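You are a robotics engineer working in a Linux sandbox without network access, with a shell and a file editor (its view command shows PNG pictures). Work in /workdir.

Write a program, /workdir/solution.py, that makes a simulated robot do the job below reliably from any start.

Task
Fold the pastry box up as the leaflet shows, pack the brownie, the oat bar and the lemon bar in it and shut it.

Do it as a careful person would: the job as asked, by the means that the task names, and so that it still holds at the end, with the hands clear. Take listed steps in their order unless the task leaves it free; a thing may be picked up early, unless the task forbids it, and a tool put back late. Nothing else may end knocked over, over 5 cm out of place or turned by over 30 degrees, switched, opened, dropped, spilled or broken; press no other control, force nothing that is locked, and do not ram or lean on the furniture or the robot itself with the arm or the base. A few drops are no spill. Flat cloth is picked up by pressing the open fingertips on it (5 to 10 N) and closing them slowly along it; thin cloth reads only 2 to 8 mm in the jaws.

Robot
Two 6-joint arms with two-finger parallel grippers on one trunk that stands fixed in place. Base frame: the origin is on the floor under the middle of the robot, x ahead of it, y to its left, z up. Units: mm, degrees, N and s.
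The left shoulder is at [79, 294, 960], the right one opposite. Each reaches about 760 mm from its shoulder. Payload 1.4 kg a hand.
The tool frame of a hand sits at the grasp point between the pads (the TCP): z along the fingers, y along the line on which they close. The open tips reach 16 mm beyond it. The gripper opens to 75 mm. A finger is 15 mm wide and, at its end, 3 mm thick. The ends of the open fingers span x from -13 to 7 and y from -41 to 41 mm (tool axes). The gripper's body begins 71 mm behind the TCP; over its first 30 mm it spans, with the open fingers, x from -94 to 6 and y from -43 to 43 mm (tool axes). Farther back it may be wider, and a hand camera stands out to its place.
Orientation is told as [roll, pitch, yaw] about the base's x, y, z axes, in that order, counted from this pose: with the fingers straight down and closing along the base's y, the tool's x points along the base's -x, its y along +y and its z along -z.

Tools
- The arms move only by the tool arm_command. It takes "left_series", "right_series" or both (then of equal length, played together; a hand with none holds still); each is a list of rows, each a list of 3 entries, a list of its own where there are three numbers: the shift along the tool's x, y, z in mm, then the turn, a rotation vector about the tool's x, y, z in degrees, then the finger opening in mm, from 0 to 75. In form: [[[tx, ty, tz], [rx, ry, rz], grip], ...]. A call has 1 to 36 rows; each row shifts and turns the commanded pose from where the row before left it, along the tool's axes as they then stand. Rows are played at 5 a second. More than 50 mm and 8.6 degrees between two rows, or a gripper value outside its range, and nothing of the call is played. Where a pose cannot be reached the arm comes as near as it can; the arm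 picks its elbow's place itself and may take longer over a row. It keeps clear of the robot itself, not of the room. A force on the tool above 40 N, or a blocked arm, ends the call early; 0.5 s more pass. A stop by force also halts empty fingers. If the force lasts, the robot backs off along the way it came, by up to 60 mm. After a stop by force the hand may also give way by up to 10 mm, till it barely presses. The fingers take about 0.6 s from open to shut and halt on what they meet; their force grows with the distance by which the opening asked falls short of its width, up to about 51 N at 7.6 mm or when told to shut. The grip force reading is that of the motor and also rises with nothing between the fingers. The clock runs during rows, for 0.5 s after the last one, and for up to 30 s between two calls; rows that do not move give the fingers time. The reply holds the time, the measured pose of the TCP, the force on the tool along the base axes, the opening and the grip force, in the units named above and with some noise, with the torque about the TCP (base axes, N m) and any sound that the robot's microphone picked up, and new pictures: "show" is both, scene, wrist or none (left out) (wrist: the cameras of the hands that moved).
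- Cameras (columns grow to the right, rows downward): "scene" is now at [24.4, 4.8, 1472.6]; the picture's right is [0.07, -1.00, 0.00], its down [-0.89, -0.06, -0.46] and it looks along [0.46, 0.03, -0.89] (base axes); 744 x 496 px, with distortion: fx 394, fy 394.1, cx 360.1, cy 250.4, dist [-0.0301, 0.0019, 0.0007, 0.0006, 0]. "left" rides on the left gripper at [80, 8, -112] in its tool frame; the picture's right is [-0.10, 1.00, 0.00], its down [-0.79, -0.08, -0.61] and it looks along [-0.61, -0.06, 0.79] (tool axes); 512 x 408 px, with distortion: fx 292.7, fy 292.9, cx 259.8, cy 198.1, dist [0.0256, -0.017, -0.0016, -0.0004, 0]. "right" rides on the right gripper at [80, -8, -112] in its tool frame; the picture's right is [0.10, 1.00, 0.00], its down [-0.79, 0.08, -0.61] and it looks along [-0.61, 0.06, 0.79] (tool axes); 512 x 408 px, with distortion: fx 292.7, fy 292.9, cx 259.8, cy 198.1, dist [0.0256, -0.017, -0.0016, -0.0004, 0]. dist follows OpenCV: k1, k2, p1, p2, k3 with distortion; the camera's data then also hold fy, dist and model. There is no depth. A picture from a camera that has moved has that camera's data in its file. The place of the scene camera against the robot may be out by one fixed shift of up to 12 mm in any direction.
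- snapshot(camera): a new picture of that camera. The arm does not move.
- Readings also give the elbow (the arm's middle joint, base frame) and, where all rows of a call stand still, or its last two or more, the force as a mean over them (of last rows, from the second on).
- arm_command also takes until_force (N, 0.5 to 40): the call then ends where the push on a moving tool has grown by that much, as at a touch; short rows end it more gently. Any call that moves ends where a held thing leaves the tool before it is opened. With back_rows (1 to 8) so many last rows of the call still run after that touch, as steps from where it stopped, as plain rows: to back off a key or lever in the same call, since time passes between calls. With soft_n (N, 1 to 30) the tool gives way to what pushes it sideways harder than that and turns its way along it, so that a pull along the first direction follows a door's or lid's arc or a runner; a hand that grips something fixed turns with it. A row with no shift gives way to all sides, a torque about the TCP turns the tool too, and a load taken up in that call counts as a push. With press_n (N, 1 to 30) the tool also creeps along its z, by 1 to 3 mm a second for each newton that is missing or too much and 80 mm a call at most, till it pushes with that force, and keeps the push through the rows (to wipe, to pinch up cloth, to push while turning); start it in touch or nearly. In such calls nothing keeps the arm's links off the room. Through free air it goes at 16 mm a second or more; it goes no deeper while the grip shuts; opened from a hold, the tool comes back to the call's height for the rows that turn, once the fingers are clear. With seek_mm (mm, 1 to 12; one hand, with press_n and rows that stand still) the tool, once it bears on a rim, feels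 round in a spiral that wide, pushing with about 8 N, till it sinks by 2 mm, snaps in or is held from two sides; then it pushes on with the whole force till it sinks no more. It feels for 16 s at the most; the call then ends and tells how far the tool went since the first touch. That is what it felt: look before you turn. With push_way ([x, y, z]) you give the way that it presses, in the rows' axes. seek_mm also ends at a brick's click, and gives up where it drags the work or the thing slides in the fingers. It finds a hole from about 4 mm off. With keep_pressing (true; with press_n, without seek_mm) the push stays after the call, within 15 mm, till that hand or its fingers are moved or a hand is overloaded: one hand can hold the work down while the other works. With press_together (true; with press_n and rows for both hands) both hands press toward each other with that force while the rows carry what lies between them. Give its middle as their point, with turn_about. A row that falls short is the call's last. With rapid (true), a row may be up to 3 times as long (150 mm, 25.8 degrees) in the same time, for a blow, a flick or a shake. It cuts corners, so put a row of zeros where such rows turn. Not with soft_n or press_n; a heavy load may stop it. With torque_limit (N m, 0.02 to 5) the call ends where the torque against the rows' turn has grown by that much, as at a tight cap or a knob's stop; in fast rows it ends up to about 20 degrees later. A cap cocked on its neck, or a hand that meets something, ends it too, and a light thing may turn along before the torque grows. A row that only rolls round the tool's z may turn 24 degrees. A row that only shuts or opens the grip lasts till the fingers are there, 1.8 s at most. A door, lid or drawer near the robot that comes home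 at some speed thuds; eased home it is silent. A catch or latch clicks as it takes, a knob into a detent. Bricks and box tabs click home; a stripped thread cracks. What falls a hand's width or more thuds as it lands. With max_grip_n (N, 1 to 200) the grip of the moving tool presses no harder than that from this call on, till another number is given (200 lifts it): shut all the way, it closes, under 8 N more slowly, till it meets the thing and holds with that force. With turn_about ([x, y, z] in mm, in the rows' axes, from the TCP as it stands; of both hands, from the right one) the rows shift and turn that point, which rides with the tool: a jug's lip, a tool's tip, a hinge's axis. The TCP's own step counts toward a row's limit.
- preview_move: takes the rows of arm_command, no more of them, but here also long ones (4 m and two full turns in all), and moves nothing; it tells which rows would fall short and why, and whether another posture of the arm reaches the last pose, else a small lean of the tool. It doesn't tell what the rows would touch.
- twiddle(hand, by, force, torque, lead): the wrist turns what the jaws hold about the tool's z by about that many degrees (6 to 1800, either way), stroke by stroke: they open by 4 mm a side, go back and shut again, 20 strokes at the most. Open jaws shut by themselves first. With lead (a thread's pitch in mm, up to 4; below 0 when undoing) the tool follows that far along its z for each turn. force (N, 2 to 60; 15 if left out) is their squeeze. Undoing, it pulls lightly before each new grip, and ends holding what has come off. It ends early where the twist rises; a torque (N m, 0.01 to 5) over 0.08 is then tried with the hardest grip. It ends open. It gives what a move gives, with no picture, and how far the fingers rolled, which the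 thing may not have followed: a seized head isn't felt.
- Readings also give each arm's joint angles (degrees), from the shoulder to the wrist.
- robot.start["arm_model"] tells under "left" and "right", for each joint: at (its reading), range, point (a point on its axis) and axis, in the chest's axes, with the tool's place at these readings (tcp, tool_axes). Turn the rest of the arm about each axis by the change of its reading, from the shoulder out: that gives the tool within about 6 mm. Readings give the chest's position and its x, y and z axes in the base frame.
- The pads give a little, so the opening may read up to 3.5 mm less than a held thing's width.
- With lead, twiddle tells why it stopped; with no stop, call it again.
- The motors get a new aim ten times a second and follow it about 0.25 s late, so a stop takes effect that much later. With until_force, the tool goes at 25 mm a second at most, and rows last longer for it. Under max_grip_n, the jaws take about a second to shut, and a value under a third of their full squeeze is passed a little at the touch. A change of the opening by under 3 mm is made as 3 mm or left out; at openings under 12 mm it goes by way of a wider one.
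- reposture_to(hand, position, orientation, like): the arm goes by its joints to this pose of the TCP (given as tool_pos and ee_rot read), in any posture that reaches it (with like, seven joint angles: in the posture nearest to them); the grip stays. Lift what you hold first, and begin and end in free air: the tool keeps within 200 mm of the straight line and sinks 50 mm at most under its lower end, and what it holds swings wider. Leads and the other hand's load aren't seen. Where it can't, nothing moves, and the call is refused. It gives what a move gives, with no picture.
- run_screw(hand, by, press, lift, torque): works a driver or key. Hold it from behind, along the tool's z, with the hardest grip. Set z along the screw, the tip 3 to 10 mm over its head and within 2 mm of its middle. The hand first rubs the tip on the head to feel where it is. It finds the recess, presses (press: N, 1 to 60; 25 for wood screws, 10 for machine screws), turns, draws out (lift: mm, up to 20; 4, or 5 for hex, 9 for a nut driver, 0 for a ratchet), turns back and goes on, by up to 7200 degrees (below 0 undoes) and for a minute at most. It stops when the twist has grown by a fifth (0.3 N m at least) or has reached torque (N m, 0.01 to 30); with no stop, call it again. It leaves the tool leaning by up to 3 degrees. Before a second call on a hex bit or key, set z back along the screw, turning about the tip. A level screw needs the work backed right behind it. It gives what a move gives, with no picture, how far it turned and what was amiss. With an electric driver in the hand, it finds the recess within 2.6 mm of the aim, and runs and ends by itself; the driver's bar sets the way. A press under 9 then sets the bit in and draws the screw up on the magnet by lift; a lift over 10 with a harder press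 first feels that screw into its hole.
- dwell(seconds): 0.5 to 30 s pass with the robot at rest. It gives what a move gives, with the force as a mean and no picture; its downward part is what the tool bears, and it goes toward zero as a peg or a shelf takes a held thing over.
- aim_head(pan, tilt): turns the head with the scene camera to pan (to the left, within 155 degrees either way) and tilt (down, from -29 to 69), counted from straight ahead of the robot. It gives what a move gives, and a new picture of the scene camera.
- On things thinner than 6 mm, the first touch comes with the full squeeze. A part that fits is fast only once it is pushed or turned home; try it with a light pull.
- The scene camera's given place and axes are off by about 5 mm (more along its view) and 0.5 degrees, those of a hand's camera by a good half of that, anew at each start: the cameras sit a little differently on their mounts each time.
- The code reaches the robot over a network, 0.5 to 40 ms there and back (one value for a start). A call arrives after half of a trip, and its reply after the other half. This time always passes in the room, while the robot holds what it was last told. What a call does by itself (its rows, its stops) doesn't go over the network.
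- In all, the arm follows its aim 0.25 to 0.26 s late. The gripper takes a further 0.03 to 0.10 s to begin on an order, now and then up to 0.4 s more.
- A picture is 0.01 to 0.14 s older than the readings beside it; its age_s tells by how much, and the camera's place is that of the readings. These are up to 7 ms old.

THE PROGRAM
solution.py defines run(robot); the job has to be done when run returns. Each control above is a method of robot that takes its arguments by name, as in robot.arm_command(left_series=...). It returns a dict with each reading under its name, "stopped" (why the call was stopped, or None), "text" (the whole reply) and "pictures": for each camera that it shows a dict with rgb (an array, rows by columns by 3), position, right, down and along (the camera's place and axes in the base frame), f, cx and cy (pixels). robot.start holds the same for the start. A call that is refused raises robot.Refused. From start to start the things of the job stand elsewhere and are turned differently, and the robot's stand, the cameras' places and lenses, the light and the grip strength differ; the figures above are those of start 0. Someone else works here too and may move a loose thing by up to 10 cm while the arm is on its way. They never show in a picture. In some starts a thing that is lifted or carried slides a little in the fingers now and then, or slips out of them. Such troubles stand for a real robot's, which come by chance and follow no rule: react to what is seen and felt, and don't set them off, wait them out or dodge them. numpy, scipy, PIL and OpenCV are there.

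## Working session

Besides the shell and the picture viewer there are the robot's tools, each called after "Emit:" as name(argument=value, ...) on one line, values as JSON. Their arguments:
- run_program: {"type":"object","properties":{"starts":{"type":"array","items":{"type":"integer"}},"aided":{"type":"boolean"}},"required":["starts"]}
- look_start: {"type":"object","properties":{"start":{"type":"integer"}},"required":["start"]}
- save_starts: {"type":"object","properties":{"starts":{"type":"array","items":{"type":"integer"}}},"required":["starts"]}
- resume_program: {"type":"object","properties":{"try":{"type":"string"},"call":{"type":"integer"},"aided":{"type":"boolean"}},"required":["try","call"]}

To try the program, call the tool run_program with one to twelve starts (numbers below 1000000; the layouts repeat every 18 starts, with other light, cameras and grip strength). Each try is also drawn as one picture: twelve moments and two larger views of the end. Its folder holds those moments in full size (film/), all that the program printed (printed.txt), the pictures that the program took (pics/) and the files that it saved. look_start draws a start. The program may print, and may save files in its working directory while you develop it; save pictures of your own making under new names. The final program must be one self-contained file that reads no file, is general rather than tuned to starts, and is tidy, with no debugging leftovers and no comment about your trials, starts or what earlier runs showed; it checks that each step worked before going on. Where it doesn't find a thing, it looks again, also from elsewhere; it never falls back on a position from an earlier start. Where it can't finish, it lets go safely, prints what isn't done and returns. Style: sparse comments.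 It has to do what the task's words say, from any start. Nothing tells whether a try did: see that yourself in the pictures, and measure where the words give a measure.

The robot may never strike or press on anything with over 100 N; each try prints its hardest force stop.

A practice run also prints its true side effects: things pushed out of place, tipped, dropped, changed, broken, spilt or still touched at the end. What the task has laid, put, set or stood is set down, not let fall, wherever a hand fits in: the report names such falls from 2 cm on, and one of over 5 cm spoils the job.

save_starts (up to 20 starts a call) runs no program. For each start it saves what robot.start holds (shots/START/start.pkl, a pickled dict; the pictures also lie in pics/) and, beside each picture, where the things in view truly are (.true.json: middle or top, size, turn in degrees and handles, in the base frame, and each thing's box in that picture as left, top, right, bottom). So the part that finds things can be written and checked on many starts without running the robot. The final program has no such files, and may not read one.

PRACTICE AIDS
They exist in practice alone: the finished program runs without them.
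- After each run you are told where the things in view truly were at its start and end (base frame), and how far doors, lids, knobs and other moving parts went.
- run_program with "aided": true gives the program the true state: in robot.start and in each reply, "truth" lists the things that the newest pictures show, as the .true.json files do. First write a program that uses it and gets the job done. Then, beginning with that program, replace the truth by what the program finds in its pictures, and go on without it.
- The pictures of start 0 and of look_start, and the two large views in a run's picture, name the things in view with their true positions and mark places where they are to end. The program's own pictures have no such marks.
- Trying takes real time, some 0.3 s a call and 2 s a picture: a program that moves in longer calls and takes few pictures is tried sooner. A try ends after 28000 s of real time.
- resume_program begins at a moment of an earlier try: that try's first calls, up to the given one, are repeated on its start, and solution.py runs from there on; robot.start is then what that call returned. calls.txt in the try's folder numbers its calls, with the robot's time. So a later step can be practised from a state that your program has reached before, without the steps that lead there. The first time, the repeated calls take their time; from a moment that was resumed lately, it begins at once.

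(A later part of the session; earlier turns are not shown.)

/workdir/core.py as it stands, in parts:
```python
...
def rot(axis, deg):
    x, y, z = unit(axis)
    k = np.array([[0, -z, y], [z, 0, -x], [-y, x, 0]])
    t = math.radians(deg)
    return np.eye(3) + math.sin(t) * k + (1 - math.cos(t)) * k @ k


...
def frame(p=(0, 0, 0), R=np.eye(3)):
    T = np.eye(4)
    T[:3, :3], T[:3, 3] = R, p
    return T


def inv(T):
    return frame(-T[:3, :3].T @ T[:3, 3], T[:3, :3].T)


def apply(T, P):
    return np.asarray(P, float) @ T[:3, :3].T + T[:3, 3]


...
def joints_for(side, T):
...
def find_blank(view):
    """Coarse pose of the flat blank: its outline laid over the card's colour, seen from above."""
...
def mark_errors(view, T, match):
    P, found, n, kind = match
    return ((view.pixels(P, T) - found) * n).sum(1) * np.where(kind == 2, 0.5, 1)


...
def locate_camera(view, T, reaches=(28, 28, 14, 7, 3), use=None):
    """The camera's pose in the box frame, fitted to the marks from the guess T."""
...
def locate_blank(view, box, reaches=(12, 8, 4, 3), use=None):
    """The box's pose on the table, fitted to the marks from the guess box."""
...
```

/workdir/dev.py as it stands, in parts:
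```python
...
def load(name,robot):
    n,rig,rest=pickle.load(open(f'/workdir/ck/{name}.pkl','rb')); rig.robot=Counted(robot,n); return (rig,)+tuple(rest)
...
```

```bash
cd /workdir && cat src/a_geom.py src/b_blank.py
```

```text
"""Folds the pastry box, packs the three cakes and shuts the lid."""
import math

import cv2
import numpy as np
from scipy.optimize import least_squares
from scipy.spatial.transform import Rotation

X, Y, Z = np.eye(3)
TABLE = 740.0
CARD = 3.0
SIDE = {'left': 1, 'right': -1}
OTHER = {'left': 'right', 'right': 'left'}


class Failed(Exception):
    pass


def vec(*v):
    return np.array(v, float)


def unit(v):
    return np.asarray(v, float) / np.linalg.norm(v)


def rot(axis, deg):
    x, y, z = unit(axis)
    k = np.array([[0, -z, y], [z, 0, -x], [-y, x, 0]])
    t = math.radians(deg)
    return np.eye(3) + math.sin(t) * k + (1 - math.cos(t)) * k @ k


def from_rotvec(deg):
    size = np.linalg.norm(deg)
    return rot(deg, size) if size > 1e-12 else np.eye(3)


def rotvec(R):
    return Rotation.from_matrix(R).as_rotvec(degrees=True)


def sind(a):
    return math.sin(math.radians(a))


def cosd(a):
    return math.cos(math.radians(a))


def wrap(a, period=360):
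    return (a + period / 2) % period - period / 2


def frame(p=(0, 0, 0), R=np.eye(3)):
    T = np.eye(4)
    T[:3, :3], T[:3, 3] = R, p
    return T


def inv(T):
    return frame(-T[:3, :3].T @ T[:3, 3], T[:3, :3].T)


def apply(T, P):
    return np.asarray(P, float) @ T[:3, :3].T + T[:3, 3]


def blend(A, B, t):
    turn = from_rotvec(t * rotvec(A[:3, :3].T @ B[:3, :3]))
    return frame(A[:3, 3] + t * (B[:3, 3] - A[:3, 3]), A[:3, :3] @ turn)


def shifted(T, d):
    return frame(T[:3, 3] + d, T[:3, :3])


# ---------------------------------------------------------------- the arms

DOWN = np.diag([-1.0, 1, -1])
JOINT_LO = vec(-148, -88, 20, -88, 2, -118)
JOINT_HI = vec(173, 118, 175, 88, 178, 118)
UPPER, FORE, FORE_BEND = 264.0, math.hypot(245, 60), math.degrees(math.atan2(60, 245))
TIP = vec(1.5, 0, 16)


def attitude(yaw, pitch=0, roll=0):
    """Fingers down and the camera behind, heading yaw; pitch swings the tips ahead, roll to the left."""
    return rot(Z, yaw) @ rot(Y, -pitch) @ rot(X, roll) @ DOWN


def tip_at(p, R, point=TIP):
    return frame(np.asarray(p, float) - R @ point, R)


def skeleton(side, q):
    """The tool's pose and the places of shoulder, elbow and both wrist joints."""
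    s = SIDE[side]
    out = vec(cosd(q[0]), -s * sind(q[0]), 0)
    across = vec(-out[1], out[0], 0)
    shoulder = vec(60, 300 * s, 960) + 20 * out
    elbow = shoulder + UPPER * (out * sind(q[1]) + Z * cosd(q[1]))
    a = q[1] + q[2] - FORE_BEND
    wrist = elbow + FORE * (out * sind(a) + Z * cosd(a))
    a = q[1] + q[2] + q[3]
    link = out * sind(a) + Z * cosd(a)
    x0 = out * cosd(a) - Z * sind(a)
    z = link * sind(q[4]) - s * across * cosd(q[4])
    y0 = link * s * cosd(q[4]) + across * sind(q[4])
    x = x0 * cosd(q[5]) - s * y0 * sind(q[5])
    y = s * x0 * sind(q[5]) + y0 * cosd(q[5])
    knuckle = wrist + 74 * link
    return frame(knuckle + 44 * x + 166.3 * z, np.array([x, y, z]).T), (shoulder, elbow, wrist, knuckle)


def joints_for(side, T):
    s = SIDE[side]
    x, z = T[:3, 0], T[:3, 2]
    w = T[:3, 3] - 44 * x - 166.3 * z - vec(60, 300 * s, 960)
    az = math.atan2(w[1], w[0])
    out = vec(math.cos(az), math.sin(az), 0)
    across = vec(-out[1], out[0], 0)
    pitch = wrap(math.degrees(math.atan2(-z[2], z @ out)) - 90) + 90
    swing = math.degrees(math.asin(max(-1, min(1, z @ across))))
    r, h = math.hypot(w[0], w[1]) - 20 - 74 * cosd(pitch), w[2] + 74 * sind(pitch)
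    c = (r * r + h * h - UPPER ** 2 - FORE ** 2) / (2 * UPPER * FORE)
    if abs(c) > 1:
        return None
    bend = math.acos(c)
    q1 = math.degrees(math.atan2(r, h) - math.atan2(FORE * math.sin(bend), UPPER + FORE * c))
    q2 = math.degrees(bend) + FORE_BEND
    x0 = -out * sind(pitch) - Z * cosd(pitch)
    y0 = across * cosd(swing) - (out * cosd(pitch) - Z * sind(pitch)) * sind(swing)
    roll = math.degrees(math.atan2(x @ y0, x @ x0))
    return vec(-s * math.degrees(az), q1, q2, pitch + 90 - q1 - q2, 90 + s * swing, -s * roll)


def slack(side, T):
    """Degrees that the tightest joint has left at this pose."""
    q = joints_for(side, T)
    return -99.0 if q is None else float(min((q - JOINT_LO).min(), (JOINT_HI - q).min()))


def gravity_levers(side, q):
    """The weight's torque on each joint, in N m."""
    T, (shoulder, elbow, wrist, knuckle) = skeleton(side, q)
    s = SIDE[side]
    across = vec(s * sind(q[0]), cosd(q[0]), 0)
    link = (knuckle - wrist) / 74
    masses = [(12, (shoulder + elbow) / 2), (10, (elbow + wrist) / 2), (5, knuckle), (9, apply(T, (-40, 0, -105)))]
    pivots = [(shoulder, across), (elbow, across), (wrist, across), (knuckle, s * np.cross(link, across))]
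    torque = np.zeros(6)
    for i, (p, axis) in enumerate(pivots):
        moment = sum(m * (c - p) for m, c in masses[i:])
        torque[i + 1] = (moment[0] * axis[1] - moment[1] * axis[0]) / 1000
    return torque


# ---------------------------------------------------------------- cameras

class View:
    """A picture with its lens; T is the camera's pose."""

    def __init__(self, picture, T=None):
        self.rgb = np.asarray(picture['rgb'])
        axes = np.array([picture['right'], picture['down'], picture['along']], float).T
        self.told = frame(picture['position'], Rotation.from_matrix(axes).as_matrix())
        self.T = self.told if T is None else T
        self.K = np.array([[picture['f'], 0, picture['cx']],
                           [0, picture.get('fy', picture['f']), picture['cy']], [0, 0, 1]], float)
        self.D = np.array(picture.get('dist', np.zeros(5)), float)

    def pixels(self, P, T=None):
        T = self.T if T is None else T
        Q = (np.asarray(P, float) - T[:3, 3]) @ T[:3, :3]
        depth = np.maximum(Q[..., 2], 1e-3)
        x, y = np.clip(Q[..., 0] / depth, -1.6, 1.6), np.clip(Q[..., 1] / depth, -1.6, 1.6)
        r = x * x + y * y
        k1, k2, p1, p2, k3 = self.D
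        f = 1 + r * (k1 + r * (k2 + r * k3))
        u = x * f + 2 * p1 * x * y + p2 * (r + 2 * x * x)
        v = y * f + p1 * (r + 2 * y * y) + 2 * p2 * x * y
        return np.stack([self.K[0, 0] * u + self.K[0, 2], self.K[1, 1] * v + self.K[1, 2]], -1)

    def inside(self, uv, border=5):
        h, w = self.rgb.shape[:2]
        return (uv[..., 0] > border) & (uv[..., 0] < w - 1 - border) & \
               (uv[..., 1] > border) & (uv[..., 1] < h - 1 - border)

    def rays(self, uv):
        n = cv2.undistortPoints(np.asarray(uv, float).reshape(-1, 1, 2), self.K, self.D).reshape(-1, 2)
        return np.c_[n, np.ones(len(n))] @ self.T[:3, :3].T

    def at_height(self, uv, z):
        r = self.rays(uv)
        return self.T[:3, 3] + r * ((z - self.T[2, 3]) / r[:, 2])[:, None]


def sample(image, uv, border=cv2.BORDER_REPLICATE):
    uv = np.asarray(uv, np.float32)
    if uv.ndim == 2:
        return sample(image, uv[:, None], border)[:, 0]
    return cv2.remap(image, uv[..., 0], uv[..., 1], cv2.INTER_LINEAR, borderMode=border)
# ---------------------------------------------------------------- the flat blank
# Box frame: origin on the table under the base's middle, +y toward the lid.

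# Marks on one half of the blank: x0, y0, x1, y1, kind (0 cut edge, 1 slit or slot, 2 crease).
MARKS = [
    (0, -212, 32, -212, 0), (38, -215, 66, -215, 0), (72, -212, 85.7, -212, 0), (85.7, -212, 88.5, -160, 0),
    (95, -153.4, 135, -153.4, 0), (135.6, -151.3, 144.7, -133, 0), (144.6, -131, 144.6, -95, 0),
    (146.6, -93, 146.6, 93, 0), (144.6, 95, 144.6, 131, 0), (145.2, 131, 135.3, 151.2, 0),
    (135, 151.7, 100, 151.7, 0), (98.6, 160.3, 110.8, 170, 0), (110.9, 170.4, 122.9, 187.3, 0),
    (123.2, 187.5, 134.2, 209, 0), (134.2, 210, 134.2, 309, 0), (131.5, 311, 88.5, 327.7, 0),
    (82.6, 335.5, 71.5, 380.1, 0), (71, 381.6, 0, 381.6, 0), (93.6, -97, 93.6, -149, 1), (93.2, 97, 93.2, 147, 1),
    (36, -90, 70, -90, 1), (0, -96.8, 88, -96.8, 2), (0, 96.7, 88, 96.7, 2), (91.3, -85, 91.3, 85, 2),
    (0, 151.9, 84, 151.9, 2), (0, 334, 80, 334, 2), (86.8, 165, 86.8, 325, 2), (98, 93.4, 143, 93.4, 2),
    (98, -93.5, 143, -93.5, 2)]
HALF_OUTLINE = [(86, -212), (88.5, -153), (135, -153), (146, -131), (146, 131), (135, 152), (87, 152), (111, 170),
                (134, 209), (134, 310), (84, 330), (71, 381.6)]
OUTLINE = np.array(HALF_OUTLINE + [(-x, y) for x, y in HALF_OUTLINE[::-1]], float)


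def mark_points():
    rows = []
    for x0, y0, x1, y1, kind in MARKS:
        a, b = vec(x0, y0), vec(x1, y1)
        e = unit(b - a)
        for t in np.arange(2.5, np.linalg.norm(b - a) - 2.4, 4):
            x, y = a + e * t
            rows += [(s * x, y, CARD, s * e[1], -e[0], 0, kind) for s in (1, -1)]
    rows = np.array(rows)
    return rows[:, :3], rows[:, 3:6], rows[:, 6].astype(int)


MARK_AT, MARK_OUT, MARK_KIND = mark_points()


def warmth(rgb, blur=0.8):
    f = cv2.GaussianBlur(rgb.astype(np.float32), (0, 0), blur)
    return np.ascontiguousarray(f[..., 0] - f[..., 2]), np.ascontiguousarray(f[..., 0])


def find_blank(view):
    """Coarse pose of the flat blank: its outline laid over the card's colour, seen from above."""
    cell = 5.0
    gx, gy = np.meshgrid(np.arange(-300, 1100, cell), np.arange(-900, 1000, cell))
    top = sample(view.rgb.astype(np.float32), view.pixels(np.stack([gx, gy, np.full_like(gx, TABLE)], -1)),
                 cv2.BORDER_CONSTANT)
    top = cv2.GaussianBlur(top, (0, 0), 0.8) + 1
    tint, light = np.log(top[..., 0] / top[..., 2]), top[..., 0]
    near = (gx > 150) & (gx < 650) & (abs(gy) < 450) & (light > 50)
    grey, brown = np.percentile(tint[near], [25, 90])
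    card = np.clip((tint - grey) / (brown - grey), 0, 1)
    card[light < 0.5 * np.median(light[near & (card > 0.8)])] = 0.3
    card = card.astype(np.float32) - 0.3
    best = None
    for yaw in range(0, 360, 3):
        shape = np.zeros((181, 181), np.uint8)
        corners = OUTLINE @ rot(Z, yaw)[:2, :2].T / cell + 90
        cv2.fillPoly(shape, [np.round(corners).astype(np.int32)], 1)
        ring = cv2.dilate(shape, np.ones((11, 11), np.uint8)) - shape
        pattern = shape / shape.sum() - 1.0 * ring / ring.sum()
        score = cv2.matchTemplate(card, pattern.astype(np.float32), cv2.TM_CCORR)
        _, peak, _, (i, j) = cv2.minMaxLoc(score)
        if best is None or peak > best[0]:
            best = peak, frame((gx[j + 90, i + 90], gy[j + 90, i + 90], TABLE), rot(Z, yaw))
    return best


def match_marks(view, T, reach, use=None):
    """Where the blank's marks show within reach pixels of where a camera at T (box frame) expects them."""
    if not hasattr(view, 'warm'):
        view.warm, view.red = warmth(view.rgb)
        view.soft = cv2.GaussianBlur(view.red, (0, 0), 1.0)
    pick = np.ones(len(MARK_AT), bool) if use is None else use
    P, out, kind = MARK_AT[pick].copy(), MARK_OUT[pick], MARK_KIND[pick]
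    P[(((T[:3, 3] - P) * out).sum(1) > 0) & (kind == 0), 2] = 0
    uv = view.pixels(P, T)
    ok = view.inside(uv, 6)
    P, out, kind, uv = P[ok], out[ok], kind[ok], uv[ok]
    if len(P) < 10:
        return P[:0], uv[:0], uv[:0], kind[:0]
    along = view.pixels(P + np.cross(Z, out), T) - uv
    n = np.c_[along[:, 1], -along[:, 0]] / np.linalg.norm(along, axis=1)[:, None]
    scale = ((view.pixels(P + out, T) - uv) * n).sum(1)
    n *= np.sign(scale)[:, None]
    t = np.arange(-reach, reach + 0.01, 0.5)

    def at(image, d):
        return sample(image, uv[:, None] + (t + np.reshape(d, (-1, 1)))[..., None] * n[:, None])

    level = np.percentile(sample(view.warm, view.pixels(P - 8 * out, T)), 70) + 1e-3
    edge = (at(view.warm, -1) - at(view.warm, 1)) / level * (at(view.red, 3) > 0.42 * at(view.red, -3))
    w = np.maximum(2.5, 4 * abs(scale))
    middle = (at(view.soft, 0) + at(view.soft, w / 4) + at(view.soft, -w / 4)) / 3
    beside = np.minimum(at(view.soft, -w), at(view.soft, w))
    line = (0.5 * (at(view.soft, -w) + at(view.soft, w)) - middle) / (beside + 1)
    line *= np.minimum(at(view.warm, -w), at(view.warm, w)) > 0.5 * level
    gain = np.where(kind[:, None] == 0, edge, line)
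    k, i = gain.argmax(1), np.arange(len(P))
    ok = (gain[i, k] > np.choose(kind, [0.2, 0.06, 0.025])) & (k > 0) & (k < len(t) - 1)
    k = np.clip(k, 1, len(t) - 2)
    a, b, c = gain[i, k - 1], gain[i, k], gain[i, k + 1]
    found = uv + n * (t[k] + 0.25 * (a - c) / np.minimum(a - 2 * b + c, -1e-6))[:, None]
    return P[ok], found[ok], n[ok], kind[ok]


def mark_errors(view, T, match):
    P, found, n, kind = match
    return ((view.pixels(P, T) - found) * n).sum(1) * np.where(kind == 2, 0.5, 1)


def solve(errors, spread, soft, start=None, rounds=4):
    """Robust Gauss-Newton fit; spread is how far each unknown is expected to lie from zero."""
    spread = np.asarray(spread, float)
    x = np.zeros(len(spread)) if start is None else np.array(start, float)
    for _ in range(rounds):
        e = errors(x)
        J = np.array([(errors(x + d) - e) / 1e-3 for d in np.eye(len(x)) * 1e-3]).T
        w = 1 / (1 + (e / soft) ** 2) ** 2 / (4 * soft) ** 2
        x = x - np.linalg.solve(J.T @ (J * w[:, None]) + np.diag(spread ** -2), J.T @ (w * e) + x / spread ** 2)
    return x


def nudge(x):
    return frame(x[:3], from_rotvec(x[3:6]))


def locate_camera(view, T, reaches=(28, 28, 14, 7, 3), use=None):
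    """The camera's pose in the box frame, fitted to the marks from the guess T."""
    x, match = np.zeros(6), None
    for reach in reaches:
        match = match_marks(view, T @ nudge(x), reach, use)
        if len(match[0]) < 15:
            return T, match, 0
        x = solve(lambda y: mark_errors(view, T @ nudge(y), match), [12] * 3 + [4] * 3, reach / 4, x)
    T = T @ nudge(x)
    return T, match, int((abs(mark_errors(view, T, match)) < 0.7).sum())


def locate_blank(view, box, reaches=(12, 8, 4, 3), use=None):
    """The box's pose on the table, fitted to the marks from the guess box."""
    def placed(x):
        return box @ frame((x[0], x[1], 0), rot(Z, x[2]))

    x, match = np.zeros(3), None
    for reach in reaches:
        match = match_marks(view, inv(placed(x)) @ view.T, reach, use)
        if len(match[0]) < 15:
            return box, 0
        x = solve(lambda y: mark_errors(view, inv(placed(y)) @ view.T, match), [30, 30, 10], reach / 4, x)
    return placed(x), int((abs(mark_errors(view, inv(placed(x)) @ view.T, match)) < 0.8).sum())


def finger_tip(view, guess):
    """The pixel of a dark fingertip that points up in the picture, in front of the card."""
    u, v = np.round(guess).astype(int)
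    patch = cv2.GaussianBlur(view.rgb[v - 22:v + 30, u - 26:u + 27, 0].astype(np.float32), (0, 0), 0.6)
    bright, dark = np.median(patch[:20]), np.percentile(patch[-10:], 8)
    if dark > 0.65 * bright:
        return None
    cover = np.clip((bright - patch) / (bright - dark), 0, 1)
    solid = cv2.morphologyEx((cover > 0.5).astype(np.uint8), cv2.MORPH_OPEN, np.ones((3, 3), np.uint8))
    _, labels = cv2.connectedComponents(solid)
    low = labels[-1][labels[-1] > 0]
    if not len(low):
        return None
    finger = labels == np.bincount(low).argmax()
    top = np.flatnonzero(finger.any(1))[0]
    cover *= cv2.dilate(finger.astype(np.uint8), np.ones((5, 5), np.uint8))
    width = cover.sum(1)
    if not 4 < top < 38 or width[top + 3] > 12:
        return None
    row = np.interp(2.5, np.maximum.accumulate(width[top - 3:top + 4]), np.arange(top - 3, top + 4))
    rows = slice(top, top + 3)
    column = (cover[rows] * np.arange(53)).sum() / cover[rows].sum()
    return vec(u - 26 + column, v - 22 + row)
```

```bash
cd /workdir && cat src/c_rig.py; cat build.py
```

```text
# ---------------------------------------------------------------- moving the robot

def read_pose(reading, side):
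    turn = Rotation.from_euler('xyz', reading[side + '_ee_rot'], degrees=True).as_matrix()
    return frame(reading[side + '_tool_pos'], turn @ DOWN)


def read_joints(reading, side):
    q = joints_for(side, read_pose(reading, side))
    return np.delete(np.array(reading[side + '_joint angles'], float), 2) if q is None else q


class Hand:
    """Keeps the commanded pose and translates between true and read poses."""

    def __init__(self, side, reading):
        self.side = side
        self.offset, self.flex, self.mount = np.zeros(6), 0.0, np.zeros(6)
        self.trim = np.zeros(3)
        self.lens = inv(read_pose(reading, side)) @ View(reading['pictures'][side]).told
        self.command = read_pose(reading, side)
        self.grip = float(np.clip(reading[side + '_opening'], 0, 75))

    def bend(self, q):
        return self.offset + self.flex * gravity_levers(self.side, q)

    def true(self, q):
        return shifted(skeleton(self.side, q + self.bend(q))[0], self.trim)

    def as_read(self, T):
        q = joints_for(self.side, shifted(T, -self.trim))
        if q is None:
            raise Failed(f'the {self.side} hand cannot reach {np.round(T[:3, 3])}')
        return skeleton(self.side, q - self.bend(q))[0]

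    def camera(self, q):
        return self.true(q) @ self.lens @ nudge(self.mount)


class Rig:
    def __init__(self, robot):
        self.robot = robot
        self.reading = robot.start
        self.hands = {side: Hand(side, robot.start) for side in SIDE}
        self.aim = {side: self.pose(side) for side in SIDE}
        self.head_error = np.zeros(6)

    def pose(self, side):
        return self.hands[side].true(read_joints(self.reading, side))

    def tip(self, side):
        return apply(self.pose(side), TIP)

    def play(self, paths, grips=None, **options):
        """Plays lists of true poses, one a row; a grip is a number or one number a row."""
        count = max(len(p) for p in paths.values())
        rows = {}
        for side, path in paths.items():
            hand = self.hands[side]
            grip = (grips or {}).get(side, hand.grip)
            grip = list(grip) if np.ndim(grip) else [grip]
            rows[side] = [(T, hand.as_read(T), float(np.clip(grip[min(i, len(grip) - 1)], 0, 75)))
                          for i, T in enumerate(path + path[-1:] * (count - len(path)))]
        pending = []
        last = {side: self.hands[side].command for side in paths}
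        for i in range(count):
            parts = max(steps_between(last[s], rows[s][i][1], 49, 8.5) for s in paths)
            pending += [{s: (rows[s][i][0], blend(last[s], rows[s][i][1], (k + 1) / parts), rows[s][i][2])
                         for s in paths} for k in range(parts)]
            last = {s: rows[s][i][1] for s in paths}
        while pending:
            batch, pending = pending[:36], pending[36:]
            series = {side + '_series': [] for side in paths}
            for row in batch:
                for side, (T, command, grip) in row.items():
                    hand = self.hands[side]
                    step = inv(hand.command) @ command
                    series[side + '_series'].append([step[:3, 3].tolist(), rotvec(step[:3, :3]).tolist(), grip])
                    hand.command, hand.grip, self.aim[side] = command, grip, T
            self.reading = self.robot.arm_command(**series, **options)
            if self.reading['stopped']:
                for side in paths:
                    self.hands[side].command = read_pose(self.reading, side)
                    self.aim[side] = self.pose(side)
                return False
        return True

    def line(self, side, *poses, step=40, turn=8):
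        path, start = [], self.aim[side]
        for T in poses:
            n = steps_between(start, T, step, turn)
            path += [blend(start, T, (k + 1) / n) for k in range(n)]
            start = T
        return path

    def move(self, side, *poses, grip=None, step=40, turn=8, **options):
        grips = None if grip is None else {side: grip}
        return self.play({side: self.line(side, *poses, step=step, turn=turn)}, grips, **options)

    def swing(self, side, T, floor):
        """A path by the joints, with the fingertips kept above floor."""
        a, b = joints_for(side, self.aim[side]), joints_for(side, T)
        if a is None or b is None:
            return self.line(side, T)
        n = max(steps_between(self.aim[side], T, 40, 7), int(abs(b - a).max() / 7) + 1)
        path = [skeleton(side, a + (b - a) * (k + 1) / n)[0] for k in range(n)]
        return [shifted(P, Z * max(0, floor - apply(P, TIP)[2])) for P in path[:-1]] + [T]

    def set_grip(self, side, opening, **options):
        return self.play({side: [self.aim[side]] * 2}, {side: opening}, **options)

    def look(self, camera):
        view = View(self.robot.snapshot(camera=camera)['pictures'][camera])
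        if camera == 'scene':
            view.T = view.told @ nudge(self.head_error)
        else:
            view.q = read_joints(self.reading, camera)
            view.T = self.hands[camera].camera(view.q)
        return view


def steps_between(A, B, step, turn):
    angle = np.linalg.norm(rotvec(A[:3, :3].T @ B[:3, :3]))
    return max(1, math.ceil(max(np.linalg.norm(B[:3, 3] - A[:3, 3]) / step, angle / turn) - 1e-9))


def park_pose(side):
    return tip_at((250, 380 * SIDE[side], 930), attitude(15 * SIDE[side]))


# ---------------------------------------------------------------- calibration on the blank

def pose_spread(view, T, match):
    """Whitening matrix for the error of a camera pose that was fitted to these marks."""
    e = mark_errors(view, T, match)
    J = np.array([(mark_errors(view, T @ nudge(d), match) - e) / 1e-3 for d in np.eye(6) * 1e-3]).T
    J = J[abs(e) < 0.7]
    cover = np.linalg.inv(J.T @ J / 0.8 ** 2 + 1e-4 * np.eye(6))
    if hasattr(view, 'q'):
        cover += np.diag([0.6 ** 2] * 3 + [0.2 ** 2] * 3)
    return np.linalg.inv(np.linalg.cholesky(cover))


def calibrate(rig, box, shots, tips):
    """Fits joint errors and camera mounts to pictures of the blank; returns the blank's pose."""
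    def unpack(x):
        rig.head_error = x[4:10]
        for side, y in zip(SIDE, (x[10:23], x[23:36])):
            hand = rig.hands[side]
            hand.offset, hand.mount, hand.flex = y[:6], y[6:12], y[12] + 0.08
        return box @ frame(x[:3], rot(Z, x[3]))

    def errors(x):
        B, out = unpack(x), []
        for camera, view, T, whiten in shots:
            model = view.told @ nudge(rig.head_error) if camera == 'scene' else rig.hands[camera].camera(view.q)
            d = inv(B @ T) @ model
            out += list(whiten @ np.r_[d[:3, 3], rotvec(d[:3, :3])])
        for side, view, point, pixel in tips:
            hand = rig.hands[side]
            out += list((view.pixels(point, hand.lens @ nudge(hand.mount)) - pixel) / 0.4)
        return np.r_[out, x / spread]

    spread = np.array([20, 20, 3, 3] + [7, 7, 9, 0.5, 0.5, 0.5] + 2 * ([1.5] * 5 + [3] + [3] * 3 + [0.3] * 3 + [0.08]))
    fit = least_squares(errors, np.zeros(36), loss='soft_l1', f_scale=2, x_scale=spread, max_nfev=12)
    rig.cal_res = fit.fun[:-36]
    return unpack(fit.x)


def calibration_poses(side, box, count):
    """Reachable poses from which the hand's camera sees much of the blank, as different as may be."""
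    found = []
    for x in (-90, -30, 30, 90):
        for y in range(-200, 330, 50):
            p = apply(box, (x, y, 75))
            heading = math.degrees(math.atan2(p[1] - 300 * SIDE[side], p[0] - 60))
            for turn, pitch, roll in ((0, 0, 0), (55, 0, 0), (-55, 0, 0), (0, 35, 0), (30, 10, 28), (-30, 10, -28)):
                T = tip_at(p, attitude(heading + turn, pitch, roll))
                camera = apply(T, (80, 0, -112))
                ray = T[:3, :3] @ vec(-0.35, 0, 0.94)
                centre = apply(inv(box), camera + ray * (TABLE - camera[2]) / ray[2])
                if slack(side, T) > 10 and abs(centre[0]) < 70 and -150 < centre[1] < 230 and clear_of_trunk(T):
                    found.append((T, joints_for(side, T)))
    if not found:
        return []
    q = np.array([f[1] for f in found]) * (2, 2, 1, 1, 1, 0.5)
    chosen = [int(np.linalg.norm(q - q.mean(0), axis=1).argmin())]
    while len(chosen) < min(count, len(found)):
        chosen.append(int(np.min([np.linalg.norm(q - q[i], axis=1) for i in chosen], 0).argmax()))
    return [found[i][0] for i in sorted(chosen, key=lambda i: q[i][5])]


def clear_of_trunk(T):
    corners = apply(T, [(95, 0, -112), (0, 45, -70), (0, -45, -70), (-94, 45, -70), (-94, -45, -70), (0, 0, 0)])
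    return corners[:, 0].min() > 175


def survey(rig):
    """Finds the blank and calibrates both arms and all cameras on it."""
    rig.play({side: rig.swing(side, park_pose(side), 900) for side in SIDE}, dict.fromkeys(SIDE, 0))
    view = rig.look('scene')
    box, _ = locate_blank(view, find_blank(view)[1])
    T, match, count = locate_camera(view, inv(box) @ view.T, (4, 3))
    shots, tips = [('scene', view, T, pose_spread(view, T, match))], []
    for side in SIDE:
        for pose in calibration_poses(side, box, 6):
            rig.play({side: rig.swing(side, pose, TABLE + 70) + [pose]})
            view = rig.look(side)
            T, match, count = locate_camera(view, inv(box) @ view.T)
            print(side, count, len(match[0]))
            if count < 40:
                continue
            shots.append((side, view, T, pose_spread(view, T, match)))
            tips += see_tips(rig, side, view, T)
            if not any(t[0] == side and t[2][1] for t in tips):
                rig.set_grip(side, 75)
                tips += see_tips(rig, side, rig.look(side), T)
                rig.set_grip(side, 0)
            box = calibrate(rig, box, shots, tips)
        rig.play({side: rig.swing(side, park_pose(side), TABLE + 70)})
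    rig.shots, rig.tips = shots, tips
    return box


def see_tips(rig, side, view, T):
    """Fingertips that stand out against the card, as (side, view, point on the tool, pixel)."""
    half = rig.reading[side + '_opening'] / 2
    points = [vec(6, 0, 16)] if half < 2 else [vec(6, s * (half + 1.3), 16) for s in (1, -1)]
    seen = []
    for point in points:
        guess = view.pixels(point, rig.hands[side].lens)
        ground = View.at_height(type('V', (), dict(T=T, rays=lambda s, uv: view.rays(uv) @ view.T[:3, :3] @ T[:3, :3].T))(), guess, CARD)[0]
        if cv2.pointPolygonTest(OUTLINE.astype(np.float32), (ground[0], ground[1]), True) < 18:
            return []
        pixel = finger_tip(view, guess)
        if pixel is None:
            return []
        seen.append((side, view, point, pixel))
    return seen
import glob,sys
src='\n\n'.join(open(f).read() for f in sorted(glob.glob('/workdir/src/*.py')))
open('/workdir/core.py','w').write(src)
```

```bash
cd /workdir && cat > ana1.py <<'EOF'
import sys; sys.path.insert(0,'/workdir')
from dev import *
def true_box(truth):
    b=truth['pastry box']
    print(b)
    return b
for s in (17,3):
    log,truth,lens=pickle.load(open(f'runs/013_start{s}/cal.pkl','rb'))
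    for k,v in truth.items(): print(k,{a:b for a,b in v.items() if a not in('name','box')})
    break
EOF
python3 ana1.py; cat runs/013_start17/printed.txt | tail -30
```

```text
pastry box {'centre': [335.0, 117.0, 741.0], 'size': [183.0, 193.0, 3.0], 'yaw': 45.0, 'tilt': 0, 'foot_top_z': [740.0, 743.0]}
brownie {'centre': [464.0, -205.0, 752.0], 'size': [55.0, 55.0, 24.0], 'yaw': 97.0, 'tilt': 0, 'foot_top_z': [740.0, 764.0]}
inside {'top': [334.0, 118.0, 743.0], 'size': [156.0, 156.0], 'yaw': 45.0}
oat bar {'centre': [552.0, -158.0, 751.0], 'size': [85.0, 45.0, 22.0], 'yaw': 122.0, 'tilt': 0, 'foot_top_z': [740.0, 762.0]}
lemon bar {'centre': [673.0, -78.0, 750.0], 'size': [70.0, 45.0, 21.0], 'yaw': -169.0, 'tilt': 0, 'foot_top_z': [740.0, 761.0]}
right lid wing {'centre': [239.0, 369.0, 741.0], 'handles': [[242.0, 390.0, 741.0]], 'moves': 'turns', 'axis': [0.7, -0.71, 0.0], 'pivot': [226.0, 351.0, 741.0], 'now': 0.0, 'shut_open': [90.0, 0.0]}
lid {'centre': [164.0, 290.0, 741.0], 'moves': 'turns', 'axis': [0.71, 0.7, 0.0], 'pivot': [228.0, 224.0, 741.0], 'now': 0.0, 'shut_open': [90.0, 0.0]}
right back ear {'centre': [333.0, 287.0, 741.0], 'handles': [[314.0, 301.0, 741.0]], 'moves': 'turns', 'axis': [0.71, 0.7, 0.0], 'pivot': [355.0, 267.0, 741.0], 'now': 0.0, 'shut_open': [90.0, 0.0]}
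box leaflet {'centre': [479.0, 364.0, 873.0], 'size': [420.0, 193.0, 265.0], 'yaw': -48.0, 'tilt': 0, 'foot_top_z': [740.0, 1005.0]}
back wall {'centre': [247.0, 205.0, 741.0], 'moves': 'turns', 'axis': [0.71, 0.7, 0.0], 'pivot': [267.0, 185.0, 741.0], 'now': -0.0, 'shut_open': [90.0, 0.0]}
espresso cup {'centre': [346.0, 693.0, 768.0], 'size': [84.0, 60.0, 56.0], 'yaw': 25.0, 'tilt': 0, 'foot_top_z': [740.0, 796.0], 'handles': [[381.0, 709.0, 777.0]]}
right side {'centre': [420.0, 200.0, 741.0], 'moves': 'turns', 'axis': [0.7, -0.71, 0.0], 'pivot': [400.0, 181.0, 741.0], 'now': 0.0, 'shut_open': [90.0, 0.0]}
left back ear {'centre': [164.0, 120.0, 741.0], 'handles': [[156.0, 144.0, 741.0]], 'moves': 'turns', 'axis': [0.71, 0.7, 0.0], 'pivot': [184.0, 99.0, 741.0], 'now': 0.0, 'shut_open': [90.0, 0.0]}
left front ear {'centre': [336.0, -54.0, 741.0], 'handles': [[360.0, -63.0, 741.0]], 'moves': 'turns', 'axis': [-0.71, -0.7, 0.0], 'pivot': [315.0, -34.0, 741.0], 'now': -0.0, 'shut_open': [90.0, 0.0]}
left side {'centre': [250.0, 33.0, 741.0], 'moves': 'turns', 'axis': [-0.7, 0.71, 0.0], 'pivot': [270.0, 52.0, 741.0], 'now': 0.0, 'shut_open': [90.0, 0.0]}
wall top {'centre': [444.0, 6.0, 741.0], 'moves': 'turns', 'axis': [-0.71, -0.7, 0.0], 'pivot': [441.0, 9.0, 741.0], 'now': -0.0, 'shut_open': [90.0, 0.0]}
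inner wall {'centre': [465.0, -15.0, 741.0], 'handles': [[479.0, -29.0, 741.0]], 'moves': 'turns', 'axis': [-0.71, -0.7, 0.0], 'pivot': [446.0, 4.0, 741.0], 'now': -0.0, 'shut_open': [90.0, 0.0]}
front wall {'centre': [422.0, 28.0, 741.0], 'moves': 'turns', 'axis': [-0.71, -0.7, 0.0], 'pivot': [403.0, 48.0, 741.0], 'now': -0.0, 'shut_open': [90.0, 0.0]}
right front ear {'centre': [506.0, 113.0, 741.0], 'handles': [[518.0, 94.0, 741.0]], 'moves': 'turns', 'axis': [-0.71, -0.7, 0.0], 'pivot': [485.0, 134.0, 741.0], 'now': -0.0, 'shut_open': [90.0, 0.0]}
takeaway cup {'centre': [753.0, 138.0, 796.0], 'size': [86.0, 84.0, 112.0], 'yaw': -45.0, 'tilt': 0, 'foot_top_z': [740.0, 852.0]}
left lid wing {'centre': [84.0, 216.0, 741.0], 'handles': [[63.0, 213.0, 741.0]], 'moves': 'turns', 'axis': [-0.7, 0.71, 0.0], 'pivot': [102.0, 229.0, 741.0], 'now': 0.0, 'shut_open': [90.0, 0.0]}
```

```bash
cd /workdir && cat > ana1.py <<'EOF'
import sys; sys.path.insert(0,'/workdir')
from dev import *
LOC={'right lid wing':(110.5,243),'lid':(0,243),'right back ear':(119.5,122.6),'back wall':(0,124.3),'right side':(119,0),'left back ear':(-119.5,122.6),'left front ear':(-119.5,-123.4),'left side':(-119,0),'wall top':(0,-155.2),'inner wall':(0,-185.3),'front wall':(0,-124.3),'right front ear':(119.5,-123.4),'left lid wing':(-110.5,243),'pastry box':(0,0)}
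def true_box(truth):
    b=truth['pastry box']
    ks=[k for k in LOC if k in truth]
    def e(x):
        B=frame((x[0],x[1],740),rot(Z,x[2]))
        return np.concatenate([apply(B,LOC[k]+(0,))[:2]-truth[k]['centre'][:2] for k in ks])
    f=least_squares(e,[*b['centre'][:2],b['yaw']],loss='soft_l1',f_scale=0.5)
    return frame((f.x[0],f.x[1],740),rot(Z,f.x[2])),f.x,f.fun
if __name__=='__main__':
  for s in (17,3):
    log,truth,lens=pickle.load(open(f'runs/013_start{s}/cal.pkl','rb'))
    B,x,r=true_box(truth); print(x,r)
    view=log[0][1]; box,c=locate_blank(view,find_blank(view)[1]); print('scene',box[:3,3],math.degrees(math.atan2(box[1,0],box[0,0])),c)
    out=[]; last={}
    for cam,view,d,reading in log[1:]:
        guess=inv(B)@view.told
        T,m,c=locate_camera(view,guess)
        if c<60 and cam in last: T,m,c=locate_camera(view,inv(B)@view.told@last[cam])
        if c>=60: last[cam]=inv(view.told)@B@T
        tool=B@T@inv(lens[cam]); q=joints_for(cam,tool)
        print(cam,c,len(m[0]),view.q,d,np.round(q-view.q,2) if q is not None else None, 'rms',np.round(np.sqrt(np.median(mark_errors(view,T,m)**2)),2))
        out.append((cam,view,T,m,c,d,reading))
    pickle.dump((B,out,lens,log[0][1]),open(f'ck/ana{s}.pkl','wb'))
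EOF
python3 - <<'EOF'
import sys; sys.path.insert(0,'/workdir')
import dev, numpy as np, runpy
np.set_printoptions(precision=2,suppress=True,linewidth=200)
runpy.run_path('/workdir/ana1.py',run_name='__main__')
EOF
```

```text
[334.57 116.82  44.63] [ 3.48 -1.63 -0.15 -0.26  0.47  1.02  0.24  0.27 -0.75  0.42 -0.6   0.1   0.23 -0.95 -0.11  0.21 -0.39  0.38 -0.24 -0.04 -0.1   0.37  0.31 -0.04  1.21 -3.9  -0.43 -0.18]
scene [336.14 107.46 740.  ] 44.80543511660633 380
left 137 149 [ 45.76  63.87  41.1   74.98  89.78 -50.74] [ 1 -1 -1 -1  1  1] [ 0.18 -1.06  0.92 -0.03  0.91 -3.87] rms 0.17
left 135 148 [ 45.7   63.34  42.11  74.39  90.13 -50.4 ] [-1  1  1  1 -1 -1] [ 0.05 -1.1   1.04 -0.05  0.91 -3.87] rms 0.19
left 347 366 [-17.96  15.21 128.47  50.3   63.75 -50.02] [-1 -1  1  1 -1  1] [-1.02 -1.28  0.24  0.89  0.84 -5.32] rms 0.12
left 354 376 [-18.05  15.34 128.15  50.75  63.6  -50.  ] [ 1  1 -1 -1  1 -1] [-0.94 -1.28  0.14  0.98  0.89 -5.16] rms 0.12
left 214 238 [ 45.68   8.77 131.48  39.89  90.   -46.72] [ 1 -1  1  1 -1 -1] [-0.06 -1.44 -0.12  1.12  0.86 -3.95] rms 0.17
left 216 236 [ 45.93   8.53 131.49  40.05  89.93 -46.87] [-1  1 -1 -1  1  1] [ 0.13 -1.47 -0.05  1.06  0.74 -4.06] rms 0.19
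left 345 352 [  7.02  35.97  96.04  59.99  62.68 -45.19] [ 1  1 -1 -1 -1 -1] [-0.47 -0.92  0.24  0.45  0.98 -4.57] rms 0.14
left 348 356 [  7.11  36.28  95.67  60.29  62.5  -45.75] [-1 -1  1  1  1  1] [-0.34 -0.95  0.44  0.21  0.98 -4.57] rms 0.15
left 230 247 [ 15.59  56.5   58.78  75.8   62.15 -43.41] [-1  1  1 -1  1  1] [-0.38 -1.5   1.77 -0.74  0.96 -4.24] rms 0.14
left 251 266 [ 15.61  56.23  59.74  75.06  62.57 -43.  ] [ 1 -1 -1  1 -1 -1] [-0.17 -1.45  1.84 -0.75  1.16 -4.14] rms 0.16
left 296 317 [ 27.36  -4.28 151.08  -2.    90.    -0.28] [ 1  1 -1  1  1  1] [ 0.64 -2.93  1.57  1.01  0.87 -3.55] rms 0.12
left 297 320 [ 27.5   -4.16 150.95  -1.79  90.25   0.08] [-1 -1  1 -1 -1 -1] [ 0.99 -2.84  1.44  1.16  1.02 -3.42] rms 0.12
left 261 263 [30.06 32.46 97.28 50.06 90.    0.36] [-1  1 -1  1  1 -1] [ 0.69 -1.82  1.07  0.42  0.74 -3.36] rms 0.15
left 256 262 [29.99 32.74 97.25 50.2  90.2  -0.21] [ 1 -1  1 -1 -1  1] [ 0.55 -1.69  1.08  0.39  0.77 -3.42] rms 0.16
left 244 269 [ 58.12  49.12  72.66  69.31 117.45  43.94] [ 1  1  1  1  1 -1] [ 1.43 -0.81  0.8   0.04  0.56 -2.23] rms 0.15
left 243 269 [ 58.18  49.4   72.58  69.5  117.77  43.95] [-1 -1 -1 -1 -1  1] [ 1.59 -0.55  0.44  0.29  0.64 -2.29] rms 0.15
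left 267 282 [ 16.17  11.52 128.16  40.39  90.07  47.47] [-1 -1  1 -1  1 -1] [ 1.78 -2.18  0.48  1.17  0.8  -2.34] rms 0.15
left 271 282 [ 16.09  11.44 127.93  40.56  90.21  47.39] [ 1  1 -1  1 -1  1] [ 1.61 -2.37  0.78  0.81  0.85 -2.47] rms 0.14
right 234 254 [ 66.64  61.09  46.22  72.42  89.83 -50.76] [-1  1 -1  1  1 -1] [-1.15  3.07 -4.79  5.7   0.15 -1.24] rms 0.21
right 235 246 [ 66.67  61.39  46.17  72.78  90.11 -50.72] [ 1 -1  1 -1 -1  1] [-1.08  2.98 -4.43  5.45  0.34 -1.19] rms 0.22
right 324 335 [ 48.43  53.62  60.69  65.77  89.94 -50.57] [ 1 -1  1  1  1 -1] [-1.2   3.72 -6.22  6.43 -0.3  -1.27] rms 0.15
right 324 340 [ 48.47  53.73  60.12  65.99  90.13 -50.63] [-1  1 -1 -1 -1  1] [-1.2   3.65 -6.15  6.37 -0.31 -1.54] rms 0.17
right 281 286 [ 67.93  33.78 100.73  10.69  90.24   0.35] [ 1 -1  1 -1 -1 -1] [-1.71  1.81 -1.86  4.18 -0.67 -1.89] rms 0.11
right 279 283 [ 67.94  33.34 101.23  10.03  89.79  -0.29] [-1  1 -1  1  1  1] [-1.67  1.79 -2.01  4.39 -0.94 -2.  ] rms 0.12
right 198 207 [37.8  60.85 46.51 72.54 90.   -0.1 ] [ 1  1 -1 -1 -1  1] [-1.05  5.3  -9.55  7.71  0.11 -1.14] rms 0.19
right 192 205 [37.78 60.68 47.28 71.93 89.8  -0.02] [-1 -1  1  1  1 -1] [-0.99  5.08 -8.95  7.34  0.08 -1.04] rms 0.2
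right 343 366 [ 58.49  17.68 125.37   1.95  90.34   0.48] [ 1  1  1 -1 -1 -1] [-2.22  2.09 -2.52  4.56 -1.2  -2.25] rms 0.14
right 403 437 [ 58.23  17.7  125.78   1.42  89.76  -0.06] [-1 -1 -1  1  1  1] [-1.98  2.21 -2.52  4.5  -1.24 -2.28] rms 0.15
right 312 339 [ 44.02  15.72 128.46   0.82  90.1    0.42] [ 1 -1 -1  1  1 -1] [-1.97  2.66 -3.28  4.67 -1.26 -1.99] rms 0.14
right 314 337 [ 44.02  15.48 128.28   1.14  90.21   0.01] [-1  1  1 -1 -1  1] [-1.72  2.64 -3.35  4.76 -1.11 -1.97] rms 0.13
right 327 349 [ 50.48  26.65 112.17   6.18  90.36   0.23] [-1 -1 -1 -1 -1 -1] [-1.45  2.5  -3.46  5.36 -0.96 -1.83] rms 0.14
right 319 341 [ 50.32  26.63 111.98   5.99  89.94  -0.23] [1 1 1 1 1 1] [-1.76  2.2  -3.03  4.86 -1.01 -1.79] rms 0.13
right 128 146 [33.44 54.49 58.71 66.78 89.86 50.94] [ 1  1 -1 -1  1 -1] [-0.92  3.75 -6.39  5.92  0.7  -1.23] rms 0.18
right 121 141 [33.51 54.56 58.78 66.55 90.3  50.61] [-1 -1  1  1 -1  1] [-0.9   3.79 -6.38  5.89  0.75 -1.28] rms 0.18
right 306 322 [58.12 61.71 45.61 72.84 90.13 50.92] [-1 -1 -1  1 -1 -1] [-1.72  4.14 -6.89  6.68  0.37 -2.04] rms 0.19
right 317 329 [58.11 60.81 46.75 72.35 89.8  50.41] [ 1  1  1 -1  1  1] [-1.69  4.16 -7.    6.86  0.27 -2.04] rms 0.18
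[392.03 136.77  22.79] [ 2.75 -2.4  -0.12 -0.21 -0.3   0.09 -0.13  0.36 -0.27 -0.12 -0.64  0.5  -0.33 -0.29  0.32  0.67  0.16  0.69 -0.18  0.94  0.18  0.18  1.   -0.69  0.01 -4.02  0.03 -0.23]
scene [398.14 146.7  740.  ] 22.67751992445448 671
left 189 211 [ 34.42  58.58  51.25  70.16  90.   -50.68] [ 1 -1 -1 -1  1  1] [-1.53  1.82 -2.44  3.19 -1.31  1.13] rms 0.25
left 193 216 [ 34.33  58.03  51.89  69.78  90.11 -50.47] [-1  1  1  1 -1 -1] [-1.51  1.87 -2.52  3.25 -1.23  1.26] rms 0.21
left 449 483 [-30.    19.32 122.5   51.68  63.66 -48.93] [-1 -1  1  1 -1  1] [-0.38  1.82 -1.99  2.11 -2.38  1.93] rms 0.13
left 458 494 [-30.26  19.45 122.3   51.82  63.27 -48.49] [ 1  1 -1 -1  1 -1] [-0.68  1.7  -1.92  2.12 -2.46  1.93] rms 0.14
left 267 270 [  2.2   55.94  60.38  74.88  62.29 -43.14] [ 1 -1  1  1 -1 -1] [-1.04  2.72 -4.43  4.05 -1.61  1.56] rms 0.11
left 265 266 [  2.07  55.95  60.21  74.92  62.11 -43.56] [-1  1 -1 -1  1  1] [-1.    2.63 -4.49  4.13 -1.66  1.49] rms 0.11
left 190 203 [ 36.32  22.95 117.97   4.09  90.07   0.1 ] [ 1  1 -1 -1 -1 -1] [-2.04  1.08 -0.48  2.02 -2.4   0.59] rms 0.17
left 188 201 [ 36.61  23.16 118.01   3.83  90.11   0.01] [-1 -1  1  1  1  1] [-1.81  1.23 -0.54  2.04 -2.49  0.52] rms 0.16
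left 241 254 [15.31 36.01 91.64 52.45 89.7  -0.19] [-1  1  1 -1  1  1] [-1.19  1.1  -1.35  2.15 -1.78  1.31] rms 0.17
left 239 251 [15.46 35.9  92.16 51.85 90.1   0.16] [ 1 -1 -1  1 -1 -1] [-1.42  1.32 -1.55  2.3  -1.75  1.34] rms 0.15
left 355 390 [ 14.93  -7.52 154.02  -1.8   90.04  -0.22] [ 1  1 -1  1  1  1] [-2.05  2.26 -0.78  0.79 -2.64  0.81] rms 0.13
left 359 399 [ 15.02  -7.42 153.9   -1.48  90.31   0.02] [-1 -1  1 -1 -1 -1] [-1.84  2.25 -0.82  0.89 -2.64  0.75] rms 0.14
left 265 299 [ 51.62  54.92  61.81  74.07 117.38  43.11] [-1  1 -1  1  1 -1] [-1.66  0.23  0.88  0.48 -1.39  0.96] rms 0.12
left 259 298 [ 51.59  55.44  61.24  74.58 117.65  43.12] [ 1 -1  1 -1 -1  1] [-1.57  0.3   0.83  0.59 -1.28  1.05] rms 0.14
left 325 378 [ 42.08  28.1  109.14  55.18 116.9   46.87] [ 1  1  1  1  1 -1] [-1.99  0.64 -0.08  0.84 -1.43  0.77] rms 0.16
left 324 376 [ 42.31  28.49 108.72  55.71 117.25  46.76] [-1 -1 -1 -1 -1  1] [-1.76  0.67 -0.12  0.88 -1.41  0.73] rms 0.14
left 306 310 [ -1.62  12.69 126.6   40.91  89.92  47.68] [-1 -1  1 -1  1 -1] [-0.59  1.44 -1.54  1.99 -2.14  1.82] rms 0.14
left 300 306 [ -1.59  12.48 126.72  40.6   90.36  47.41] [ 1  1 -1  1 -1  1] [-0.94  1.32 -1.37  1.8  -2.11  1.65] rms 0.15
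right 387 410 [66.6  44.63 81.85 18.22 89.79 -0.16] [-1  1 -1  1  1 -1] [-0.55  0.16  0.28  2.54  1.12 -0.21] rms 0.15
right 386 413 [66.74 45.2  80.92 19.19 90.26 -0.05] [ 1 -1  1 -1 -1  1] [-0.59  0.31  0.26  2.46  1.11 -0.29] rms 0.15
right 392 431 [62.67 38.04 93.43 13.73 89.79 -0.02] [ 1 -1  1  1  1 -1] [-0.64  0.27  0.11  2.59  1.1  -0.09] rms 0.19
right 405 441 [62.72 37.59 93.97 13.23 90.14 -0.23] [-1  1 -1 -1 -1  1] [-0.41  0.19  0.16  2.52  1.18 -0.15] rms 0.19
right 353 378 [ 44.52  33.26 101.65  10.4   90.43   0.18] [ 1 -1  1 -1 -1 -1] [-0.29  0.76 -1.12  3.04  1.27  0.34] rms 0.13
right 355 372 [ 44.55  32.8  102.17   9.74  89.85  -0.21] [-1  1 -1  1  1  1] [-0.25  0.69 -1.07  2.98  1.12  0.28] rms 0.11
right 345 367 [70.4  53.15 65.73 26.32 90.49 -0.16] [ 1  1 -1 -1 -1  1] [-0.41  0.14  0.4   2.55  1.34 -0.06] rms 0.15
right 356 368 [70.18 53.37 65.19 26.44 89.95  0.07] [-1 -1  1  1  1 -1] [-0.52  0.11  0.43  2.6   1.19 -0.09] rms 0.15
right 422 508 [ 58.3   32.02 102.99   9.99  90.21   0.16] [ 1  1  1 -1 -1 -1] [-0.45  0.36 -0.23  2.52  1.42  0.16] rms 0.18
right 436 521 [ 58.29  32.39 102.69  10.12  89.88  -0.17] [-1 -1 -1  1  1  1] [-0.3   0.39 -0.18  2.49  1.22  0.09] rms 0.18
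right 350 401 [ 41.14  19.85 122.43   2.83  89.88   0.11] [ 1 -1 -1  1  1 -1] [-0.43  0.55 -0.7   2.6   1.17  0.44] rms 0.15
right 362 396 [ 41.22  19.8  122.32   2.89  90.27   0.1 ] [-1  1  1 -1 -1  1] [-0.29  0.68 -0.99  2.71  1.06  0.22] rms 0.15
right 322 332 [66.2  68.45 36.5  40.15 90.01  0.16] [-1 -1 -1 -1 -1 -1] [-0.26  0.4   0.02  2.69  1.35  0.1 ] rms 0.15
right 319 334 [66.29 67.85 37.52 39.23 89.94 -0.09] [1 1 1 1 1 1] [-0.38  0.41  0.05  2.62  1.18  0.02] rms 0.12
right 371 395 [54.58 41.82 86.41 16.87 89.94  0.06] [ 1  1 -1 -1  1 -1] [-0.38  0.59 -0.63  2.72  1.22  0.18] rms 0.13
right 365 390 [54.64 42.05 86.35 16.6  90.12  0.03] [-1 -1  1  1 -1  1] [-0.27  0.7  -0.62  2.58  1.41  0.2 ] rms 0.11
right 137 156 [34.53 60.39 47.99 71.63 90.14 50.53] [-1 -1 -1  1 -1 -1] [-0.07  2.87 -5.54  4.56  1.76  0.51] rms 0.18
right 143 161 [34.57 60.03 48.15 71.79 89.72 50.57] [ 1  1  1 -1  1  1] [-0.1   3.02 -5.97  4.98  1.57  0.45] rms 0.19
```

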